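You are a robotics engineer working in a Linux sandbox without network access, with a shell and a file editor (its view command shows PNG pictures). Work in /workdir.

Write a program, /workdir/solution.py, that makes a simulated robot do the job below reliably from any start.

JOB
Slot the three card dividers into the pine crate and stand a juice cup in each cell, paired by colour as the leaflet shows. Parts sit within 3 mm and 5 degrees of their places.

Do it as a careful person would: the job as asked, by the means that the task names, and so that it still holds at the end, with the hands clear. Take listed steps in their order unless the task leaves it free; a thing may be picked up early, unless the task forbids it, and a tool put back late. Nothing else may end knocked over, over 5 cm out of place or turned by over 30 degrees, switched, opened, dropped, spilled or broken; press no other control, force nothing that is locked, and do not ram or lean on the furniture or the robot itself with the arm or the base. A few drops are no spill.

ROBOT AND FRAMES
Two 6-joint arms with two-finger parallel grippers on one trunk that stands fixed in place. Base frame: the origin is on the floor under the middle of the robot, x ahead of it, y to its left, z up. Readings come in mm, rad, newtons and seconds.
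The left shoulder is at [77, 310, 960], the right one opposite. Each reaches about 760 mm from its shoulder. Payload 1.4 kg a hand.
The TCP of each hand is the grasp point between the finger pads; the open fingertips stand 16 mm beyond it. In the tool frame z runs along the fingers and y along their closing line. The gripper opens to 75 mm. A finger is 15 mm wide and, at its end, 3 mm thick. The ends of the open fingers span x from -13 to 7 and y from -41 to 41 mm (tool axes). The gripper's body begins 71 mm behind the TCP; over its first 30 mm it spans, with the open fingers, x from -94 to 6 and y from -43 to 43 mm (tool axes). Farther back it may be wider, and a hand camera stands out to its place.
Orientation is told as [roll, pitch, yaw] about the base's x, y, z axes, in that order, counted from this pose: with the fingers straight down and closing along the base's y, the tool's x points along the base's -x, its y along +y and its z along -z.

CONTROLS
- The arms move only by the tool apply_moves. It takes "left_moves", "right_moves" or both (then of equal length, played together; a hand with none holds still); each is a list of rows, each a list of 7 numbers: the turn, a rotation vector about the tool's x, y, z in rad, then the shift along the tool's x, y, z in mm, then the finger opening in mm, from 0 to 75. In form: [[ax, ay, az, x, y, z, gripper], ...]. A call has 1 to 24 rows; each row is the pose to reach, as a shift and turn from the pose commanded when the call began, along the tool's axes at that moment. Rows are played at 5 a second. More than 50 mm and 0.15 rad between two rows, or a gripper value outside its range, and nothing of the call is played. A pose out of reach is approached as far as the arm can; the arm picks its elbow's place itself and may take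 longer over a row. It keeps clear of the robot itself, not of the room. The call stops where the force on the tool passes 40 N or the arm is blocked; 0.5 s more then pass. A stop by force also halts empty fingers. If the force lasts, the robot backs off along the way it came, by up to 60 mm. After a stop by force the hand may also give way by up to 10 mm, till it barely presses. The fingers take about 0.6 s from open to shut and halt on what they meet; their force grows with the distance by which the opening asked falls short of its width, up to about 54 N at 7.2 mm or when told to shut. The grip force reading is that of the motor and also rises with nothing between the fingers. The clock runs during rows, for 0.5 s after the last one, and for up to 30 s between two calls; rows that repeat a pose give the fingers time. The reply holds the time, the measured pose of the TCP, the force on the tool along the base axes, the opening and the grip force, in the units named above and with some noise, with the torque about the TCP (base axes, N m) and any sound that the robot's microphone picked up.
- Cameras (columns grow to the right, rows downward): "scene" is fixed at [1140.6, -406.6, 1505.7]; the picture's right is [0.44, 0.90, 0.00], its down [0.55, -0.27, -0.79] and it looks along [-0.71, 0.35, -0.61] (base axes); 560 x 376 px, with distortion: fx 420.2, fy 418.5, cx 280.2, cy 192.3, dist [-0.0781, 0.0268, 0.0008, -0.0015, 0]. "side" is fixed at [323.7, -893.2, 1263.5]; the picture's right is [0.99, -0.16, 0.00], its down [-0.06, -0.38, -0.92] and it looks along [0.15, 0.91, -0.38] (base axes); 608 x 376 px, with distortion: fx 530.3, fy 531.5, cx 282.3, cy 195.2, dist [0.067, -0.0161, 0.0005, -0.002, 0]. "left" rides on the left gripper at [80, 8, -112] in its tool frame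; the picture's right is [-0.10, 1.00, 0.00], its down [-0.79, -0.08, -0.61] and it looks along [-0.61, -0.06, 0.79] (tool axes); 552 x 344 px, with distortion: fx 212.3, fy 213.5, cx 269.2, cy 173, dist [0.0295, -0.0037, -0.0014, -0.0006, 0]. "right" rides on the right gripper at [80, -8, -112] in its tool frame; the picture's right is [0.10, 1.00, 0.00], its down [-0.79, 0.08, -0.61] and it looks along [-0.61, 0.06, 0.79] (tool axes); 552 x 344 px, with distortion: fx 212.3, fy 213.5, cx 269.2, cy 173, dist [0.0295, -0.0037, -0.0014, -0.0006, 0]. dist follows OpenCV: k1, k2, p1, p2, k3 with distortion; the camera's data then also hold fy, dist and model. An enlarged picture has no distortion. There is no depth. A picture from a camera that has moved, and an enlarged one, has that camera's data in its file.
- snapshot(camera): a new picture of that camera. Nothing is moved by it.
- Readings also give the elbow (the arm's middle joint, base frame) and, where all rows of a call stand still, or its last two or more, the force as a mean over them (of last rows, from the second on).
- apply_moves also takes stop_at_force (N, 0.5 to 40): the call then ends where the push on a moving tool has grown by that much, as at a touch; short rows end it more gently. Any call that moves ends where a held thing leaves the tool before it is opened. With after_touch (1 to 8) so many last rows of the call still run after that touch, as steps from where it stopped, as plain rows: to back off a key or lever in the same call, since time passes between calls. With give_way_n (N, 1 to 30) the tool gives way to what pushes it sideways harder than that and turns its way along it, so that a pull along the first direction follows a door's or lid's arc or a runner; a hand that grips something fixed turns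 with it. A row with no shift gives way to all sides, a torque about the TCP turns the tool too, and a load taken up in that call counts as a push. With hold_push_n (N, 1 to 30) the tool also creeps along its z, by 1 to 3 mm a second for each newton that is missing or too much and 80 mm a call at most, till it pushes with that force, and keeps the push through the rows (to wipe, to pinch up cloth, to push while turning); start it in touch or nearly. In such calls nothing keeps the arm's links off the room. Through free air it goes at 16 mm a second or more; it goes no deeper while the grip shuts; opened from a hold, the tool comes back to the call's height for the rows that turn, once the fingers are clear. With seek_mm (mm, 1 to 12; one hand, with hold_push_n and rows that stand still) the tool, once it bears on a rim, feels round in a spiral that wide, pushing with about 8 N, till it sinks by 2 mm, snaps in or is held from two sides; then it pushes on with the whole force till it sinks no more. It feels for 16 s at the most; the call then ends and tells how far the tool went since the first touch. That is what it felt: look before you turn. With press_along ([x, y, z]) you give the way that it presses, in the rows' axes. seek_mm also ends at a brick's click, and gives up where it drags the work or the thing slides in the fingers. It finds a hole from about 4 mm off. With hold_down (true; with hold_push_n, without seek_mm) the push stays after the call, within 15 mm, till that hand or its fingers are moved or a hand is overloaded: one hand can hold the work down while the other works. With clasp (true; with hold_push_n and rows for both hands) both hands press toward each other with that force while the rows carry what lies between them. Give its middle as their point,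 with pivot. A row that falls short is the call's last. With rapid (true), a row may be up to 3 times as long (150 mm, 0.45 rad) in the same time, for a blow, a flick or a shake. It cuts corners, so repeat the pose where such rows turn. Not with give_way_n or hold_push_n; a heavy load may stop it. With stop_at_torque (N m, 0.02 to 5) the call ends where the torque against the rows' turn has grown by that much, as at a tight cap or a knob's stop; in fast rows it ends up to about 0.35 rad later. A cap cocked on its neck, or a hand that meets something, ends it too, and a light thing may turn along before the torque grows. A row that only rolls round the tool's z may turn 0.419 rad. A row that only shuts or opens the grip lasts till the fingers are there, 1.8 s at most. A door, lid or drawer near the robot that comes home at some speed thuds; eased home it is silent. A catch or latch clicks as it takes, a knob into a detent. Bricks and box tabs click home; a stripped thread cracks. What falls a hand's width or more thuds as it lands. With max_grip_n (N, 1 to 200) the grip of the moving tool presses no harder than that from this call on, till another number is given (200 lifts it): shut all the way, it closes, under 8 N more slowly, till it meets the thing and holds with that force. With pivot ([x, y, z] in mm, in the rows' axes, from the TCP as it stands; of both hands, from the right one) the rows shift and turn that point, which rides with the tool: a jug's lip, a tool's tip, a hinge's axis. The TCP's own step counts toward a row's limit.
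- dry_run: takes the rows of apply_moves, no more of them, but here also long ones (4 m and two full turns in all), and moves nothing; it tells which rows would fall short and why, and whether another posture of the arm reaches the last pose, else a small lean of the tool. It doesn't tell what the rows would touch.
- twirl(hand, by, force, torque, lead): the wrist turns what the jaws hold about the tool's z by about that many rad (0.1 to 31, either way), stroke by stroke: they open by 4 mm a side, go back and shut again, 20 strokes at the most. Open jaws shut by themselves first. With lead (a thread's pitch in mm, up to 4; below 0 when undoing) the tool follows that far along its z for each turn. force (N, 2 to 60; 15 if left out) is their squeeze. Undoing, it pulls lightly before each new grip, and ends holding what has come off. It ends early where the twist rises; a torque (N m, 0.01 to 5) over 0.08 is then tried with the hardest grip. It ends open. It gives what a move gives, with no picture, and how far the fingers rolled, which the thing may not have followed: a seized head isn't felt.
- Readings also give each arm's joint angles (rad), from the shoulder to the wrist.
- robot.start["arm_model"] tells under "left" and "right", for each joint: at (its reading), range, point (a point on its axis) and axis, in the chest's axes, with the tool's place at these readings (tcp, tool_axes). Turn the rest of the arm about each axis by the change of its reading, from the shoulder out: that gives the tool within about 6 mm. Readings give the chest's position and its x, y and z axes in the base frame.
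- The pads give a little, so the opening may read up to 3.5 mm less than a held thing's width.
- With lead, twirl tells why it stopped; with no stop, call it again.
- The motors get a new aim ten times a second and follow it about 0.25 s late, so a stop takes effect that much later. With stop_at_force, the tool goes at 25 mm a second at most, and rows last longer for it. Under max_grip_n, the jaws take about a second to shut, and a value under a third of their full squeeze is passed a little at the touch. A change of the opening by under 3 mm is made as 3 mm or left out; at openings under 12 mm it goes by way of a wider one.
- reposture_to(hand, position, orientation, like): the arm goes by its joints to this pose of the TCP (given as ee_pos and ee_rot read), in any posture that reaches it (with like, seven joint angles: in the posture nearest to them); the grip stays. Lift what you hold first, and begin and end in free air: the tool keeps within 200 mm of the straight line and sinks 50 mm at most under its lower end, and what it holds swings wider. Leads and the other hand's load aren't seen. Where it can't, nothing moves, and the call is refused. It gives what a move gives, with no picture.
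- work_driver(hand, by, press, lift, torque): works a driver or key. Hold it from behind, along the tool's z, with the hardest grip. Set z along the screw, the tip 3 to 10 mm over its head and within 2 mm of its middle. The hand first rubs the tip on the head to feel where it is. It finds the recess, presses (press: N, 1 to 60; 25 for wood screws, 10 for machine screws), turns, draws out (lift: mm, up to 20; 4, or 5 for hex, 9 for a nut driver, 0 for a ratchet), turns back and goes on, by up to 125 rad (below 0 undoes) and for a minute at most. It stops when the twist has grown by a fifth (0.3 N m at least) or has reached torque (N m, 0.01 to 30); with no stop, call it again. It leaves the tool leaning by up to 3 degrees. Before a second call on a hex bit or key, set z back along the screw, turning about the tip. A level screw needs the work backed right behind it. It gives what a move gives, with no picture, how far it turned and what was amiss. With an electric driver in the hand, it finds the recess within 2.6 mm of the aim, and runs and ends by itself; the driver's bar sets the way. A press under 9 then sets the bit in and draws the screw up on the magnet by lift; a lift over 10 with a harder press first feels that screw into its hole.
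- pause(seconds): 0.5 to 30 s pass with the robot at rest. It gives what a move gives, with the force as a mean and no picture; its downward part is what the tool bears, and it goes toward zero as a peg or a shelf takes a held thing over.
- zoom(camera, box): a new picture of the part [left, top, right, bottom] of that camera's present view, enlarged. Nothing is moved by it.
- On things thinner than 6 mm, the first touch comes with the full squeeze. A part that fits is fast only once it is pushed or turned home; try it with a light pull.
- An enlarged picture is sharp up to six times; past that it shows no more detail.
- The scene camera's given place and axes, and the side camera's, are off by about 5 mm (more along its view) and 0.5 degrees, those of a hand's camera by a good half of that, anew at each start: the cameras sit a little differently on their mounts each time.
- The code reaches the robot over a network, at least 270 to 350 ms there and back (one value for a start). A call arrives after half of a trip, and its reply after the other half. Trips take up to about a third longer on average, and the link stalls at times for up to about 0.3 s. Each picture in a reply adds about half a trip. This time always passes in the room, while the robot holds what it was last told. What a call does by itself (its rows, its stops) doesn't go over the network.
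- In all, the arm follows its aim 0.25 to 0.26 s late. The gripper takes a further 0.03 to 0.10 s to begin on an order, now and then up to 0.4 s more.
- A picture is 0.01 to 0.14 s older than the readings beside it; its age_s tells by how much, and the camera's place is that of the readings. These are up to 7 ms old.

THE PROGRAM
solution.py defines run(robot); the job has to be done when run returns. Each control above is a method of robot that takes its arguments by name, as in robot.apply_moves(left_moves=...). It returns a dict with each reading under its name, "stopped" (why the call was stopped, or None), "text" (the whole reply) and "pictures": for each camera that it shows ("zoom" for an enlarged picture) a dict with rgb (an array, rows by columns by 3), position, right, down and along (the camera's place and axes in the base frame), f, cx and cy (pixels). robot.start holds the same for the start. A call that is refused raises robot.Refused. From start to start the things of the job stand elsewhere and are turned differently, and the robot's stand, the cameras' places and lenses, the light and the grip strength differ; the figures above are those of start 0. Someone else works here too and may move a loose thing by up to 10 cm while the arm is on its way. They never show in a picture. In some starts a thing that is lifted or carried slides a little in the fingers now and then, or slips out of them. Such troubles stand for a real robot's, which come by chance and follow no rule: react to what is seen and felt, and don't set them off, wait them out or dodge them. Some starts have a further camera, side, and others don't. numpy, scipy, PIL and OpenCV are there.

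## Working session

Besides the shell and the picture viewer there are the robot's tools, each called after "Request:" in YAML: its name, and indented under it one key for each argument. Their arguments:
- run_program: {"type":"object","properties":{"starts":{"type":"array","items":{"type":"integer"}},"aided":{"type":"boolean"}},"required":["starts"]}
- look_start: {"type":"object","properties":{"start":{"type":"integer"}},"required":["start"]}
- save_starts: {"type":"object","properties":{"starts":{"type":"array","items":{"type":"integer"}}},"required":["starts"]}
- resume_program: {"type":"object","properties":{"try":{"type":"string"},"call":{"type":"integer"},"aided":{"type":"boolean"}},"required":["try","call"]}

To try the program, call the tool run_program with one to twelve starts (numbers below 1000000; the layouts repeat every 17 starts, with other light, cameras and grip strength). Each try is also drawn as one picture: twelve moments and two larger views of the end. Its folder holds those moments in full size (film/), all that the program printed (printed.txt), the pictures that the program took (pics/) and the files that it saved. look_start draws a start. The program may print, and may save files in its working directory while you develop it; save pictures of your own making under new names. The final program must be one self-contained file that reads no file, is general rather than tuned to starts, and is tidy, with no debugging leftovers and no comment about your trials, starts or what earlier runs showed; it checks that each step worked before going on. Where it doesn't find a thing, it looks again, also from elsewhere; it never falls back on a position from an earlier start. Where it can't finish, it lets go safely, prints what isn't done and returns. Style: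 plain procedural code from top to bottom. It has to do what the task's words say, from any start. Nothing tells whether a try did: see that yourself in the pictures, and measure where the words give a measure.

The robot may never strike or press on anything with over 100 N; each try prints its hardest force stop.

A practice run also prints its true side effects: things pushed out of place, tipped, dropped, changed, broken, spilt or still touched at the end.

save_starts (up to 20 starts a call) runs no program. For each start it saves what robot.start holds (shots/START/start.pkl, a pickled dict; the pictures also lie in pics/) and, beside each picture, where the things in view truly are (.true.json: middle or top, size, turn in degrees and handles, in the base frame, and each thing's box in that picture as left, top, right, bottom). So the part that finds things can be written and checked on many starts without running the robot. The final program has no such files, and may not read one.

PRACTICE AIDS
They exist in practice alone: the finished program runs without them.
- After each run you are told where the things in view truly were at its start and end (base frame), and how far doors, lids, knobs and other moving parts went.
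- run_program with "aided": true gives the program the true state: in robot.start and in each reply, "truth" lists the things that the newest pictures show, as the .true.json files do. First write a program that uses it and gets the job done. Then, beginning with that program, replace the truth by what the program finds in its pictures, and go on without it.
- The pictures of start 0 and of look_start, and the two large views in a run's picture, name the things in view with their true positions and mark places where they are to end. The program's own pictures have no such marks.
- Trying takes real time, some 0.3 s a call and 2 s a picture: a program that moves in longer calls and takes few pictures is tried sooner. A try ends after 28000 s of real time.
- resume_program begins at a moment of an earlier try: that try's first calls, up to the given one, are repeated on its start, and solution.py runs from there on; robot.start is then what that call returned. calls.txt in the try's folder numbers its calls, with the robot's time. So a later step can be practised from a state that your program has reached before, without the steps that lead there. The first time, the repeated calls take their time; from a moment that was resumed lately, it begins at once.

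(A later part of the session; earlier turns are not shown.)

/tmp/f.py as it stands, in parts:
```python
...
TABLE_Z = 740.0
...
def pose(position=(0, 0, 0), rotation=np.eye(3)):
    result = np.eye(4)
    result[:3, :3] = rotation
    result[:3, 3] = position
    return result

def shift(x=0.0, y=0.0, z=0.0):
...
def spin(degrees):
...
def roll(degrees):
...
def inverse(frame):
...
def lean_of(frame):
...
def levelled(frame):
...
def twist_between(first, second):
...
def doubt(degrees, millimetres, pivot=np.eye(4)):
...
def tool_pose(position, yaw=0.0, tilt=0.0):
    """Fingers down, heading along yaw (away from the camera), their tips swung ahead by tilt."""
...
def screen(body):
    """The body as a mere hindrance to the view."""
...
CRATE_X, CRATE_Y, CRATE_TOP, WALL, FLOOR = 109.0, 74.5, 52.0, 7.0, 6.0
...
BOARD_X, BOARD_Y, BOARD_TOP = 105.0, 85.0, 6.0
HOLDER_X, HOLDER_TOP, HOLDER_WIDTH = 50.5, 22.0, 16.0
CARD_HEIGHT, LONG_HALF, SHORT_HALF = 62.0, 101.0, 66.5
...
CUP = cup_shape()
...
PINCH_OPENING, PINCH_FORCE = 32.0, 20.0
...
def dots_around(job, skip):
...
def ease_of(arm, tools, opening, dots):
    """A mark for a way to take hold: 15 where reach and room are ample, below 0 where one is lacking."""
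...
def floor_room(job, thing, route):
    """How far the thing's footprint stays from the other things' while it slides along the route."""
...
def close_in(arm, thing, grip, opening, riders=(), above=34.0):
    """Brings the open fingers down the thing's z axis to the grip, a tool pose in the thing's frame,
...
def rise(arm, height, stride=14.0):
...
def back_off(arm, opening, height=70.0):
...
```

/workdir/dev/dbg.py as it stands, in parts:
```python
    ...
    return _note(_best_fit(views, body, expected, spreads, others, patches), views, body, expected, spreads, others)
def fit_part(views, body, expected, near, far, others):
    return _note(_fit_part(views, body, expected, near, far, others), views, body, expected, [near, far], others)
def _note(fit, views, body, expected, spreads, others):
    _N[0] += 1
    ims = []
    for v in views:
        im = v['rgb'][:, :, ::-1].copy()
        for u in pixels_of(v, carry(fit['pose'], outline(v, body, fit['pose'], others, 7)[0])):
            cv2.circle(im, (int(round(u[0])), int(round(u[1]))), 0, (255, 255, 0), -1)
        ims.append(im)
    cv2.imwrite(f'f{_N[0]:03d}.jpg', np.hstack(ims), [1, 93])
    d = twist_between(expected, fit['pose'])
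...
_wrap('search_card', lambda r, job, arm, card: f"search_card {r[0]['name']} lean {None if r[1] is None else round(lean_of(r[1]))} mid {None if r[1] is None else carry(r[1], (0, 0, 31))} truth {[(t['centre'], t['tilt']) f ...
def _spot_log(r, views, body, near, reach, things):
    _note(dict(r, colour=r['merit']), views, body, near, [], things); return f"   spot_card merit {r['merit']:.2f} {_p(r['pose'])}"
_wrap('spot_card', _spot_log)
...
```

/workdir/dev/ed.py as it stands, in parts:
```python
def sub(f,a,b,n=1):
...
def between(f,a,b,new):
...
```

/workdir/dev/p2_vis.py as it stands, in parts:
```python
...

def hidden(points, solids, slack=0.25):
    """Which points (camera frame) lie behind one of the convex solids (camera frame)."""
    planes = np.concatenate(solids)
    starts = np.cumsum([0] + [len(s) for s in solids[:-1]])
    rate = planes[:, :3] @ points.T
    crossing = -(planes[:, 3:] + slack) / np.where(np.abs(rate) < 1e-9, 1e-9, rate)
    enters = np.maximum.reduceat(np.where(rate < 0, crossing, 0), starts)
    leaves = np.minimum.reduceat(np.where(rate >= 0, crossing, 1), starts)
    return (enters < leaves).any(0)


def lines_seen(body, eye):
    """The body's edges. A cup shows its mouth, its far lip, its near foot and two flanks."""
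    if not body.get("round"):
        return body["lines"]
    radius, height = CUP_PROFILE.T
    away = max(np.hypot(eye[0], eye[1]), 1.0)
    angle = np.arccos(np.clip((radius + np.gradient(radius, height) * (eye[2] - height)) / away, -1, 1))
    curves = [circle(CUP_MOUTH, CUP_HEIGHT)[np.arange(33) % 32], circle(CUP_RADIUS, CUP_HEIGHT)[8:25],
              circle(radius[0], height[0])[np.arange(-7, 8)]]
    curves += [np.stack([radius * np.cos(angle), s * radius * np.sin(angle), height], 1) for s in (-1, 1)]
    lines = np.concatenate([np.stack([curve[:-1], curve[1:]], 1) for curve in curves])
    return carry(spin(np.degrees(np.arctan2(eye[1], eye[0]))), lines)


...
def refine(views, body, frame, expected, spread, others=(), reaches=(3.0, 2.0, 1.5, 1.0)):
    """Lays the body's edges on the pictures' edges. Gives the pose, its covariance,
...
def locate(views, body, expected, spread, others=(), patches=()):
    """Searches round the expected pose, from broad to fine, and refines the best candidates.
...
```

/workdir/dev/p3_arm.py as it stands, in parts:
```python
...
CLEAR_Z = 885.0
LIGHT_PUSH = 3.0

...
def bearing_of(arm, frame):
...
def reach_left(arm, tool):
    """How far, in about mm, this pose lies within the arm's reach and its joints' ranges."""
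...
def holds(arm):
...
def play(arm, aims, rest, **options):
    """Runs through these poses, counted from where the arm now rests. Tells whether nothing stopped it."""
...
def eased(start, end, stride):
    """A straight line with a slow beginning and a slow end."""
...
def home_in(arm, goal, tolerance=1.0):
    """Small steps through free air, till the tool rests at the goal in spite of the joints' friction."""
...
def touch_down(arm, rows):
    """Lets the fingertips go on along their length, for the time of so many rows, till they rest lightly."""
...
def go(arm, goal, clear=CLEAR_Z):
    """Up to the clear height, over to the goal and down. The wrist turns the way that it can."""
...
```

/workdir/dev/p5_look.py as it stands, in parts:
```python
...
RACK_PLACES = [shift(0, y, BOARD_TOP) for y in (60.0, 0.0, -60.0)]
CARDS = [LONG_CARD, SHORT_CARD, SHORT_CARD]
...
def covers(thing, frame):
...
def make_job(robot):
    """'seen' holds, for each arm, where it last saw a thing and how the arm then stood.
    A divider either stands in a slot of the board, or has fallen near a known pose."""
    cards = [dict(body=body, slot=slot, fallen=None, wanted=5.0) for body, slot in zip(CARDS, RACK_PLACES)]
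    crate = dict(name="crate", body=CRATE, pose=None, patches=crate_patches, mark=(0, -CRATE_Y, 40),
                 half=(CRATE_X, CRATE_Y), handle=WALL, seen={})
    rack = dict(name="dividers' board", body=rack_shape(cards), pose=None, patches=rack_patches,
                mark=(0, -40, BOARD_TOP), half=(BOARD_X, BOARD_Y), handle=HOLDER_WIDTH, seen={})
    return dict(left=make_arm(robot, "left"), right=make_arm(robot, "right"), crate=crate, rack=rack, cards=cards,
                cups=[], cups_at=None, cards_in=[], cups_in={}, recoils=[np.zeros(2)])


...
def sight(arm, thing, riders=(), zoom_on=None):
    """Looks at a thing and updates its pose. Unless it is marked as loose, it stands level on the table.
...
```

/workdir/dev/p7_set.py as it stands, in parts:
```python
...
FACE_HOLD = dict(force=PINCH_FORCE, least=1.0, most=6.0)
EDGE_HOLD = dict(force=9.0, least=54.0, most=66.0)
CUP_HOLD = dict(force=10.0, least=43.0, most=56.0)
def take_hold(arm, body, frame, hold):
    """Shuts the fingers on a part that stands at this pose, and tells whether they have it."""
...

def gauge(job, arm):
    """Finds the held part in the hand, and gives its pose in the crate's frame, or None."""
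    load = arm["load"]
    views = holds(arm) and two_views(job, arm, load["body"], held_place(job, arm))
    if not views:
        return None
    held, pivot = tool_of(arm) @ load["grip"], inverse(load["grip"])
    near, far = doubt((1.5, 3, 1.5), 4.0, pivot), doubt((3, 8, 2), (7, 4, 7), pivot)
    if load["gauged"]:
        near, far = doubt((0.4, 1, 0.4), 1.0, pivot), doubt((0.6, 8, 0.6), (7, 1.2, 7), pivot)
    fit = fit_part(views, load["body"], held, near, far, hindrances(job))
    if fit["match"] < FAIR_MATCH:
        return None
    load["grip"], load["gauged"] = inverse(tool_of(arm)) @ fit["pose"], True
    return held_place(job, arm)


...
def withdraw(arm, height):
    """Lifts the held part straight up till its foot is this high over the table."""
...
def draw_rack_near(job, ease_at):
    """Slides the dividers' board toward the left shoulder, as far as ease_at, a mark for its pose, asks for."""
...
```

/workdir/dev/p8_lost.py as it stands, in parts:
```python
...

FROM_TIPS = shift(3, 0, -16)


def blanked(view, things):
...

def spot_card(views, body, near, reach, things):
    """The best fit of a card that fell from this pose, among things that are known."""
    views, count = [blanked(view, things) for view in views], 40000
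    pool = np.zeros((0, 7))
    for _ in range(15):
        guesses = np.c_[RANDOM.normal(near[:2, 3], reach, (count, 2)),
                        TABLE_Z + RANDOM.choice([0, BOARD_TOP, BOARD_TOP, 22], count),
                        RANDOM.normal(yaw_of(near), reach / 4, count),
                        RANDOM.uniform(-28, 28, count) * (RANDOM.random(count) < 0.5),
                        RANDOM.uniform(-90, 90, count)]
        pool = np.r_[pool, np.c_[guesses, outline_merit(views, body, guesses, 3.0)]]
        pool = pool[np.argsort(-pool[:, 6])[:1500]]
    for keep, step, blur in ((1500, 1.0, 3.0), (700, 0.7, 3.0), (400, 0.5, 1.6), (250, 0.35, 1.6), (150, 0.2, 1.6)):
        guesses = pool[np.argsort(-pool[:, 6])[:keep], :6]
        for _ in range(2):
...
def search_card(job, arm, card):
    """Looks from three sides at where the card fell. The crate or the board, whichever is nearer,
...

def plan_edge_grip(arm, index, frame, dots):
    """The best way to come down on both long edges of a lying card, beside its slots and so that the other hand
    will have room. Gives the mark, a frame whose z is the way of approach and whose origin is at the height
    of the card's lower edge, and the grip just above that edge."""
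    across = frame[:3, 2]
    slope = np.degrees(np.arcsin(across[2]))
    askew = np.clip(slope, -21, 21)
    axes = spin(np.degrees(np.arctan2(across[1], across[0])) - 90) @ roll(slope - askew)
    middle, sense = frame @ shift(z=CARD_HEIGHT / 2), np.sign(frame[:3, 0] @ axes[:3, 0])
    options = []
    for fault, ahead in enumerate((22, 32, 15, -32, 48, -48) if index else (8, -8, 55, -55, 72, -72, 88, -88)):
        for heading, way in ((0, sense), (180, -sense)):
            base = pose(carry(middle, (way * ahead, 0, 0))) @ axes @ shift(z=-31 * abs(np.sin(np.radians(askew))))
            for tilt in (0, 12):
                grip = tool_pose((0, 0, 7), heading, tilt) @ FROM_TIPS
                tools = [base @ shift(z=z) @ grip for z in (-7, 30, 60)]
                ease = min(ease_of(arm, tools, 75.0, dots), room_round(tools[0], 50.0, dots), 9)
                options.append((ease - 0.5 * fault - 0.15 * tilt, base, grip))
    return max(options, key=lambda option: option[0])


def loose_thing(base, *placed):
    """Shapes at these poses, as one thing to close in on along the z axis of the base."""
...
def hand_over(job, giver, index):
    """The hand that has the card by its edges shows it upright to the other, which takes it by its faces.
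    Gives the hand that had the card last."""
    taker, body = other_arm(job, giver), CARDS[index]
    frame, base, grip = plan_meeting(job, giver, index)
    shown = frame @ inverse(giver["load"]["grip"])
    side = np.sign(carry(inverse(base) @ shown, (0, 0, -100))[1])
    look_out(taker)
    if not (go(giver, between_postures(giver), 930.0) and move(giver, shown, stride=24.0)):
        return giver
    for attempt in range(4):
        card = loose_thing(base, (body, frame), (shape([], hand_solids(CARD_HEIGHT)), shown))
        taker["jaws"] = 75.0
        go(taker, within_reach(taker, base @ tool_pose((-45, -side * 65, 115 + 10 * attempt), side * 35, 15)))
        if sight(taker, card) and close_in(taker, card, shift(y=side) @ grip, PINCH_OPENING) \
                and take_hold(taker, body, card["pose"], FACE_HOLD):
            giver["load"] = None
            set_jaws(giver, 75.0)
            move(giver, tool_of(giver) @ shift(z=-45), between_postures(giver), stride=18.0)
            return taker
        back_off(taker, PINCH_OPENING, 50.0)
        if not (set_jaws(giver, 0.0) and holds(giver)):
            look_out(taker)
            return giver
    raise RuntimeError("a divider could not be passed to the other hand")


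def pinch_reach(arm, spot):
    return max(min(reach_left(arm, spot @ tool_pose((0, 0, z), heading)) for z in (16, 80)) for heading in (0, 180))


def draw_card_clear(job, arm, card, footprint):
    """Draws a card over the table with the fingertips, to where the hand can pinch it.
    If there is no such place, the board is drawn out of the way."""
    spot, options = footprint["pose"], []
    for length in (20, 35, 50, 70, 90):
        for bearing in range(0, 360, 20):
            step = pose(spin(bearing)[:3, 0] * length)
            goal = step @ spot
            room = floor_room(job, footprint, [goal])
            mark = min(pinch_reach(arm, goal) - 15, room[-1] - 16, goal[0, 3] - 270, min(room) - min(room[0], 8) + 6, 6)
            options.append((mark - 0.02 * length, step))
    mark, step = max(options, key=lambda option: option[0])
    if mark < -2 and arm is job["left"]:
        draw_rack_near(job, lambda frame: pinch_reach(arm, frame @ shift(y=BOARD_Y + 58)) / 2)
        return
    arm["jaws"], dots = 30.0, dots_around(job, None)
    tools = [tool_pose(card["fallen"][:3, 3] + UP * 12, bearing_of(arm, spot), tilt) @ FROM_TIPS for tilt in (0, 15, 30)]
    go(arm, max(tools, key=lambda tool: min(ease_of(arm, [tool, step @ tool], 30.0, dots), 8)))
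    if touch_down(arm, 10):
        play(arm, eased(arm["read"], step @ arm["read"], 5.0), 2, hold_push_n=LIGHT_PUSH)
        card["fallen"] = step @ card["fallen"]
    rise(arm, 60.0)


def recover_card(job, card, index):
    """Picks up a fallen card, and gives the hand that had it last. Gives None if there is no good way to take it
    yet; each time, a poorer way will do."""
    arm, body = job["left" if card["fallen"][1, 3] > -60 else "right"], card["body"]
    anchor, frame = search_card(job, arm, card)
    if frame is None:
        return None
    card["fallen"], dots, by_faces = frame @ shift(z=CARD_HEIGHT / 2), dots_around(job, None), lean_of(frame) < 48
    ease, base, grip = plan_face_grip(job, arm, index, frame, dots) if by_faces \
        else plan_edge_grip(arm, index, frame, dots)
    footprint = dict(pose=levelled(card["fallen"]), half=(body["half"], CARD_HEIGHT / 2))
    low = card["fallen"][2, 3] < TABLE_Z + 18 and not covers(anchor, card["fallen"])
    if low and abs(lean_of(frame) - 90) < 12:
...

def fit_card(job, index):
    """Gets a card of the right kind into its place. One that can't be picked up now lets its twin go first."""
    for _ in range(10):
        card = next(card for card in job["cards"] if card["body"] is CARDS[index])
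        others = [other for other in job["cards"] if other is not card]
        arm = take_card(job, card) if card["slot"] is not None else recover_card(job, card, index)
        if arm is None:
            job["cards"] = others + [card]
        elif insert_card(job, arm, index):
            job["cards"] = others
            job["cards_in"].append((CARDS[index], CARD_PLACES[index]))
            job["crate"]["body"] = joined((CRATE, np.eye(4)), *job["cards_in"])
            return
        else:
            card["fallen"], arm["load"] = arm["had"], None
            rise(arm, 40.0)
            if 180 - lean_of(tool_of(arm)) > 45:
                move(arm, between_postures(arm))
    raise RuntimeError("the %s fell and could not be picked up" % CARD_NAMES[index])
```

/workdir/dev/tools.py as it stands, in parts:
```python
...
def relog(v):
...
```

```bash
cd /workdir/dev && python3 - <<'E'
from ed import *
f='p2_vis.py'
between(f,'def hidden','def lines_seen','''def hidden(points, solids, slack=0.25, graze=0.018):
    """Which points (camera frame) lie behind one of the convex solids (camera frame),
    or are seen past it by less than the grazing angle."""
    planes = np.concatenate(solids)
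    starts = np.cumsum([0] + [len(s) for s in solids[:-1]])
    berth = graze * np.linalg.norm(points, axis=1)
    rate = planes[:, :3] @ points.T + berth
    crossing = (berth - planes[:, 3:] - slack) / np.where(np.abs(rate) < 1e-9, 1e-9, rate)
    enters = np.maximum.reduceat(np.where(rate < 0, crossing, 0), starts)
    leaves = np.minimum.reduceat(np.where(rate >= 0, crossing, 1), starts)
    return (enters < leaves).any(0)


''')
sub('p3_arm.py','LIGHT_PUSH = 3.0','LIGHT_PUSH = 5.0')
f='p7_set.py'
sub(f,'EDGE_HOLD = dict(force=9.0,','EDGE_HOLD = dict(force=8.0,')
between(f,'def fit_part','def gauge','''def fit_part(views, body, expected, near, far, others):
    """The part near where it is expected, unless it clearly fits better farther off."""
    rough = locate(views[:1], body, expected, far, others)
    fits = [locate(views, body, frame, spread, others) for frame, spread in
            ((expected, near), (expected, far), (rough["pose"], 2 * rough["spread"] + doubt(0.3, 0.5)))]
    twists = np.array([twist_between(expected, fit["pose"]) for fit in fits])
    handicaps = 0.002 * (twists @ np.linalg.inv(far) * twists).sum(1) + (0, 0.02, 0.02)
    return fits[int(np.argmax([fit["match"] for fit in fits] - handicaps))]


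''')
sub(f,'''    near, far = doubt((1.5, 3, 1.5), 4.0, pivot), doubt((3, 8, 2), (7, 4, 7), pivot)
''','''    askew = 2.0 if load["body"] is CUP else 0.8
    near, far = doubt((askew, 3, askew), 4.0, pivot), doubt((askew, 8, askew), (7, 4, 7), pivot)
''')
f='p8_lost.py'
sub(f,'def spot_card(views, body, near, reach, things):\n    """The best fit of a card that fell from this pose, among things that are known."""','def spot_card(views, body, near, reach, things, levels):\n    """The best fit of a card that fell from this pose onto one of these levels, among things that are known."""')
sub(f,'RANDOM.choice([0, BOARD_TOP, BOARD_TOP, 22], count)','RANDOM.choice(levels, count)')
sub(f,'reach, things)\n        best','reach, things, anchor["levels"])\n        best')
between(f,'def plan_edge_grip','    middle, sense','''def plan_edge_grip(job, arm, index, frame, dots):
    """The best way to come down on both long edges of a lying card, beside its slots and so that the other hand
    will have room. The hand leans if one finger is to rest on the board. Gives the mark, a frame whose z is the way
    of approach and whose origin is at the height of the card's lower edge, and the grip just above that edge."""
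    across = frame[:3, 2]
    foot, top = (BOARD_TOP * covers(job["rack"], frame @ shift(z=z)) for z in (-2, CARD_HEIGHT + 2))
    slope = np.degrees(np.arcsin(across[2]))
    askew = np.clip(slope - np.degrees((top - foot) / 68), -21, 21)
    axes = spin(np.degrees(np.arctan2(across[1], across[0])) - 90) @ roll(slope - askew)
''')
sub(f,'shift(y=side) @ grip','shift(y=3 * side) @ grip')
between(f,'def pinch_reach','def fit_card','''def pinch_reach(arm, spot):
    return max(min(reach_left(arm, spot @ tool_pose((0, 0, z), heading)) for z in (16, 80)) for heading in (0, 180))


def plan_drag(job, arm, body, middle):
    """The shift that takes a card on the table clear of the other things and well within reach."""
    footprint, options = dict(pose=levelled(middle), half=(body["half"], CARD_HEIGHT / 2)), []
    for length in (20, 35, 50, 70, 90):
        for bearing in range(0, 360, 20):
            step = pose(spin(bearing)[:3, 0] * length)
            goal = step @ footprint["pose"]
            room = floor_room(job, footprint, [goal])
            mark = min(pinch_reach(arm, goal) - 25, room[-1] - 18, goal[0, 3] - 270, min(room) - min(room[0], 8) + 6, 6)
            options.append((mark - 0.02 * length, step))
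    return max(options, key=lambda option: option[0])[1]


def drag_card(job, arm, card, frame):
    """Draws a card over the table with the fingertips, to where the hand can pinch it."""
    middle, dots = frame @ shift(z=CARD_HEIGHT / 2), dots_around(job, None)
    step, thing = plan_drag(job, arm, card["body"], middle), loose_thing(pose(middle[:3, 3]), (card["body"], frame))
    grip = max((tool_pose((0, 0, 10), bearing_of(arm, middle), tilt) @ FROM_TIPS for tilt in (0, 15, 30, 40)),
               key=lambda grip: ease_of(arm, [thing["pose"] @ grip, step @ thing["pose"] @ grip], 30.0, dots))
    arm["jaws"] = 30.0
    if go(arm, thing["pose"] @ shift(z=50) @ grip) and sight(arm, thing) \\
            and home_in(arm, thing["pose"] @ grip, 3.0) and touch_down(arm, 10):
        play(arm, eased(arm["read"], step @ arm["read"], 5.0), 2, hold_push_n=LIGHT_PUSH)
        card["fallen"] = step @ middle
    rise(arm, 60.0)


def pick_card(job, arm, card, frame, anchor, base, grip):
    """Takes up a card that was seen at this pose, by its faces or its edges. Tells whether the hand has it."""
    by_faces = lean_of(frame) < UPRIGHT
    opening = PINCH_OPENING if by_faces else 75.0
    thing = loose_thing(base, (card["body"], frame),
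                        (anchor["body"] if by_faces else screen(anchor["body"]), anchor["pose"]))
    if close_in(arm, thing, grip, opening, (), 34.0 if by_faces else 55.0) and (by_faces or touch_down(arm, 7)):
        held = thing["pose"] if by_faces else thing["pose"] @ inverse(base) @ frame
        card["fallen"] = held @ shift(z=CARD_HEIGHT / 2)
        if take_hold(arm, card["body"], held, FACE_HOLD if by_faces else EDGE_HOLD):
            withdraw(arm, 100.0)
            return True
    back_off(arm, opening, 90.0)
    return False


def recover_card(job, card, index):
    """Picks up a fallen card, and gives the hand that had it last. If there is no good way to take it, it makes
    room and gives None; each time, a poorer way will do."""
    arm, rack = job["left" if card["fallen"][1, 3] > -60 else "right"], job["rack"]
    anchor, frame = search_card(job, arm, card)
    if frame is None:
        return None
    plan = plan_face_grip if lean_of(frame) < UPRIGHT else plan_edge_grip
    ease, base, grip = plan(job, arm, index, frame, dots_around(job, None))
    middle, missed = frame @ shift(z=CARD_HEIGHT / 2), card["missed"]
    low = middle[2, 3] < TABLE_Z + 18 and not covers(anchor, middle)
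    card["wanted"], card["missed"] = card["wanted"] - 1.2, False
    if ease > card["wanted"] and not (low and missed):
        if pick_card(job, arm, card, frame, anchor, base, grip):
            return hand_over(job, arm, index) if holds(arm) and plan is plan_edge_grip else arm
        card["missed"] = True
    elif anchor is rack and reach_left(arm, base @ shift(z=60) @ grip) < 30 and far_side_ease(job, rack["pose"]) < -10:
        draw_rack_near(job, lambda frame: far_side_ease(job, frame))
    elif low:
        drag_card(job, arm, card, frame)
    return None


''')
sub(f,'def plan_drag','''def far_side_ease(job, frame):
    """A mark for the reach to the table behind the board, if that stands at this pose."""
    return pinch_reach(job["left"], frame @ shift(y=BOARD_Y + 80)) / 2


def plan_drag''')
sub(f,'FROM_TIPS = shift(3, 0, -16)\n','FROM_TIPS = shift(3, 0, -16)\nUPRIGHT = 48.0\n')
sub(f,'    for _ in range(10):\n        card = next','    for _ in range(12):\n        card = next')
f='p5_look.py'
sub(f,'wanted=5.0)','wanted=5.0, missed=False)')
sub(f,'''    cards = [dict(body=body, slot=slot, fallen=None, wanted=5.0, missed=False) for body, slot in zip(CARDS, RACK_PLACES)]''','''    cards = [dict(body=body, slot=slot, fallen=None, wanted=5.0, missed=False)
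             for body, slot in zip(CARDS, RACK_PLACES)]''')
sub(f,'half=(CRATE_X, CRATE_Y), handle=WALL, seen={})','half=(CRATE_X, CRATE_Y), handle=WALL, levels=(0, FLOOR, 25, CRATE_TOP, FLOOR + CARD_HEIGHT), seen={})')
sub(f,'''mark=(0, -40, BOARD_TOP), half=(BOARD_X, BOARD_Y), handle=HOLDER_WIDTH, seen={})''','''mark=(0, -40, BOARD_TOP), half=(BOARD_X, BOARD_Y), handle=HOLDER_WIDTH,
                levels=(0, BOARD_TOP, BOARD_TOP, HOLDER_TOP), seen={})''')
sub('dbg.py','def _spot_log(r, views, body, near, reach, things):','def _spot_log(r, views, body, near, reach, things, levels):')
E
cat > t_graze.py <<'E'
from tools import *
import random
fs=sorted(glob.glob('/workdir/runs/0*/f*.pkl')); random.seed(0)
by={}
for f in fs:
    r=f.split('/')[3][:3]; by.setdefault(r,[]).append(f)
print({k:len(v) for k,v in by.items()})
res={}
random.shuffle(fs)
for f in fs[:330]:
    try: d=pickle.load(open(f,'rb'))
    except Exception as e: continue
    if not d['spreads'] or 'dots' not in d['body'] or d['fit']['match']<0.42: continue
    b=d['body']; kind=('cup' if b.get('round') else 'card' if len(b['solids'])<5 else 'flat')+str(len(d['views']))
    if len(res.get(kind,[]))>=40: continue
    try:
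        views=[relog(v) for v in d['views']]; out=[]
        for g in (0.0,0.018):
            hidden.__defaults__=(0.25,g); out.append(refine(views,b,d['fit']['pose'],d['expected'],d['spreads'][0],d['others'],(1.8,1.3,1.0,1.0)))
    except Exception as e: continue
    t=twist_between(out[0]['pose'],out[1]['pose'])
    res.setdefault(kind,[]).append([out[0]['match'],out[1]['match'],out[0]['count'],out[1]['count'],np.degrees(np.linalg.norm(t[:3])),np.linalg.norm(t[3:])])
for k,v in res.items(): print(k,len(v),np.mean(v,0),np.max(v,0)[4:])
E
python3 t_graze.py
```

```text
{'009': 690, '010': 5, '011': 2, '012': 4, '014': 4, '015': 24, '016': 34}
cup1 18 [ 0.61  0.61 96.72 96.5   0.01  0.01] [0.04 0.11]
flat1 40 [  0.64   0.64 363.55 345.95   0.03   0.06] [0.23 0.3 ]
cup2 40 [ 0.62  0.63 78.5  76.25  0.1   0.19] [1.01 1.64]
card2 32 [  0.66   0.66 134.06 127.09   0.05   0.07] [0.3  0.39]
card1 10 [  0.71   0.71 162.8  153.3    0.04   0.13] [0.23 0.51]
```

```bash
cd /workdir && ls && cat build.sh mk.sh lose.sh && cat dev/dbg.py && wc -l dev/p*.py
```

```text
build.sh
dev
dev_v10
lint.py
lose.sh
mk.sh
mont.py
pics
runs
shots
show_starts.py
solution.py
start0
sumlog.py
v
#!/bin/sh
cd /workdir
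if [ "$1" = final ]; then cat dev/p[1-9]_*.py > solution.py; else cat dev/p[1-9]_*.py dev/dbg.py > solution.py; fi
python3 -m pyflakes solution.py 2>/dev/null; python3 -c "import ast;ast.parse(open('solution.py').read())"
#!/bin/sh
# usage: mk.sh experiment  -> solution.py = parts + dbg + dev/x_<experiment>.py
cd /workdir
cat dev/p[1-9]_*.py dev/dbg.py dev/x_$1.py > solution.py
python3 -c "import ast;ast.parse(open('solution.py').read())"
#!/bin/sh
for d in runs/$1_start*; do echo "== $d"; grep -E '^(DROP|search_card|hand_over|slide c.*board|regain|take_again|drawn|  plan_edge|  felt|end|   !! STOP|  jaws .* 0.0 -> [3-7][0-9]|  jaws .* 0.0 -> 0|Trace|[A-Za-z]*Error)|False|FAILED' $d/log.txt | sed -E "s/ r\[[^]]*\]//g; s/dividers' //; s/ holds False 0.0//; s/\.0([],])/\1/g; s/ t=[0-9]+$//; s/grip\([^ ]* /(/" | cut -c1-${2:-110}; done


# ======== development only
import pickle, time, os, traceback
np.set_printoptions(suppress=True, precision=1, linewidth=200)
_LOG = open('log.txt', 'w'); _N = [0]; _TRUTH = {}; _T0 = time.time(); _JOB = [None]; _CALL = [0]
def log(*a): print(*a, file=_LOG, flush=True)
def _p(T): return f"({T[0,3]:.1f},{T[1,3]:.1f},{T[2,3]:.1f} r{np.degrees(turn_of(T))})"
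def _w(T): return f"({T[0,3]:.0f},{T[1,3]:.0f},{T[2,3]:.0f} y{yaw_of(T):.1f})"
def _t(T): return f"({T[0,3]:.0f},{T[1,3]:.0f},{T[2,3]:.0f} h{heading_of(T):.0f} t{180-lean_of(T):.0f})"
class _Spy:
    def __init__(s, r): s._r = r; s.start = r.start; s.Refused = r.Refused
    def __getattr__(s, n):
        f = getattr(s._r, n)
        def g(**k):
            r = f(**k); _CALL[0] += 1
            if r.get('truth'): _TRUTH['now'] = r['truth']
            if r.get('stopped'): log('   !! STOP', _CALL[0], r['stopped'][:70], r.get('left_ee_pos'), r.get('right_ee_pos'), r.get('left_opening'), r.get('right_opening'), r['text'][:0].replace('\n', ' | '))
            for l in r['text'].split('\n'):
                if 'sound' in l.lower() or 'hear' in l.lower(): log('   !! ', _CALL[0], l[:200])
            if n == 'apply_moves': _TRUTH['last'] = r
            if 'hold_push_n' in k: log('   push', _CALL[0], r['left_wrist_force'], r['text'].split('\n')[0][:150])
            return r
        return g
_best_fit = best_fit; _fit_part = fit_part
def best_fit(views, body, expected, spreads, others=(), patches=()):
    return _note(_best_fit(views, body, expected, spreads, others, patches), views, body, expected, spreads, others)
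def fit_part(views, body, expected, near, far, others):
    return _note(_fit_part(views, body, expected, near, far, others), views, body, expected, [near, far], others)
def _note(fit, views, body, expected, spreads, others):
    _N[0] += 1
    ims = []
    for v in views:
        im = v['rgb'][:, :, ::-1].copy()
        for u in pixels_of(v, carry(fit['pose'], outline(v, body, fit['pose'], others, 7)[0])):
            cv2.circle(im, (int(round(u[0])), int(round(u[1]))), 0, (255, 255, 0), -1)
        ims.append(im)
    cv2.imwrite(f'f{_N[0]:03d}.jpg', np.hstack(ims), [1, 93])
    d = twist_between(expected, fit['pose'])
    log(f"      f{_N[0]} c{_CALL[0]} m{fit['match']:.2f} col{fit['colour']:.2f} n{fit['count']} d{np.degrees(d[:3])}{d[3:]}")
    if _KEEP or fit['match'] < 0.47: pickle.dump(dict(views=[{k: x for k, x in v.items() if k not in ('log', 'edges', 'colours')} for v in views], body=body, expected=expected, spreads=spreads, others=others, fit=fit), open(f'f{_N[0]:03d}.pkl', 'wb'))
    return fit
_KEEP = False
def _wrap(name, after=None, before=None):
    f = globals()[name]
    def g(*a, **k):
        if before: log(before(*a, **k))
        r = f(*a, **k)
        if after: log(after(r, *a, **k))
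        return r
    globals()[name] = g
_wrap('sight', lambda r, arm, th, *a, **k: f"    sight {arm['name']} {th.get('name', 'card')} {'OK' if r else 'FAILED'} {(_p if 'loose' in th else _w)(th['pose'])} tool{_t(tool_of(arm))} slant{np.degrees(turn_of(arm['slant']))} lift{arm['lift']:.1f}")
_wrap('gauge', lambda r, job, arm: f"  gauge {_p(r) if r is not None else None} grip{_p(arm['load']['grip']@spin(0))} F{np.array(_TRUTH['last'][arm['name']+'_wrist_force'])} op{arm['opening']:.1f}")
_wrap('standing_place', lambda r, *a, **k: f"  inspect {_p(r) if r is not None else None}")
_wrap('set_jaws', lambda r, arm, o, **k: f"  jaws {arm['name']} {o} -> {arm['opening']:.1f} c{_CALL[0]} grip {_TRUTH['last'][arm['name']+'_grip_force']} F{np.array(_TRUTH['last'][arm['name']+'_wrist_force'])}")
_wrap('home_in', lambda r, arm, goal, *a: f"    home c{_CALL[0]} {r} miss{twist_between(tool_of(arm), goal) * (57.3,57.3,57.3,1,1,1)} reach{reach_left(arm, goal):.0f}")
_wrap('sink', lambda r, arm, goal, *a: f"    sink c{_CALL[0]} {r} miss{(tool_of(arm)[:3,3]-goal[:3,3])} F{np.array(_TRUTH['last'][arm['name']+'_wrist_force'])}")
_wrap('plan_cup_grip', lambda r, job, cup, cell: f"  plan {cell} {_w(cup['pose'])} {np.array(r)}")
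_wrap('note_cups', lambda r, job, found: '  cups ' + ' '.join(f"{c['colour'][0]}({c['pose'][0,3]:.0f},{c['pose'][1,3]:.0f}){c['merit']:.2f}" for c in job['cups']) + f' of {len(found)}')
_wrap('slide', lambda r, arm, th, grip, route: f"slide done {r}", lambda arm, th, grip, route: f"slide c{_CALL[0]} {arm['name']} {th['name']} grip{_t(grip)} " + ' '.join(_w(s) for s in route))
_wrap('find', None, lambda th, arms: f"find c{_CALL[0]} {th['name']}")
_wrap('search_card', lambda r, job, arm, card: f"search_card {r[0]['name']} lean {None if r[1] is None else round(lean_of(r[1]))} mid {None if r[1] is None else carry(r[1], (0, 0, 31))} truth {[(t['centre'], t['tilt']) for t in _TRUTH.get('now', []) if t['name'].endswith('divider') and t['tilt'] > 1]}")
def _spot_log(r, views, body, near, reach, things, levels):
    _note(dict(r, colour=r['merit']), views, body, near, [], things); return f"   spot_card merit {r['merit']:.2f} {_p(r['pose'])}"
_wrap('spot_card', _spot_log)
_wrap('plan_face_grip', lambda r, *a: f"  plan_face {r[0]:.1f} {_p(r[1])} grip{_t(r[2])}")
_wrap('plan_edge_grip', lambda r, *a: f"  plan_edge {r[0]:.1f} {_p(r[1])} grip{_t(r[2])}")
_wrap('touch_down', lambda r, arm, *a: f"  felt c{_CALL[0]} {_t(tool_of(arm))} z{tool_of(arm)[2,3]:.1f} F{arm['force']}", lambda arm, *a: f"  touch_down c{_CALL[0]} {_t(tool_of(arm))} F{arm['force']}")
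_wrap('draw_card_clear', lambda r, job, arm, card, fp: f"drawn c{_CALL[0]} {_w(fp['pose'])} -> {_w(card['fallen'])}")
_wrap('withdraw', None, lambda arm, h: f"withdraw c{_CALL[0]} {h} holds {holds(arm)}")
for _n in ('take_card', 'insert_card', 'take_cup', 'stand_cup', 'lower_card', 'adjust_cup', 'check_cups', 'take_again', 'regain_crate', 'recover_card', 'hand_over', 'fit_card'):
    if _n in globals(): _wrap(_n, None, lambda job, *a, _n=_n: f"{_n} c{_CALL[0]} {[x for x in a if isinstance(x, (int, tuple, str))]} t={time.time()-_T0:.0f}")
_run = run
def run(robot):
    try: _run(_Spy(robot))
    except Exception: log(traceback.format_exc()); raise
    log(f'end t={time.time()-_T0:.0f} calls {_CALL[0]} fits {_N[0]}')
  240 dev/p1_geom.py
  249 dev/p2_vis.py
  211 dev/p3_arm.py
  134 dev/p4_find.py
  135 dev/p5_look.py
  135 dev/p6_work.py
  445 dev/p7_set.py
  292 dev/p8_lost.py
   44 dev/p9_run.py
 1885 total
```

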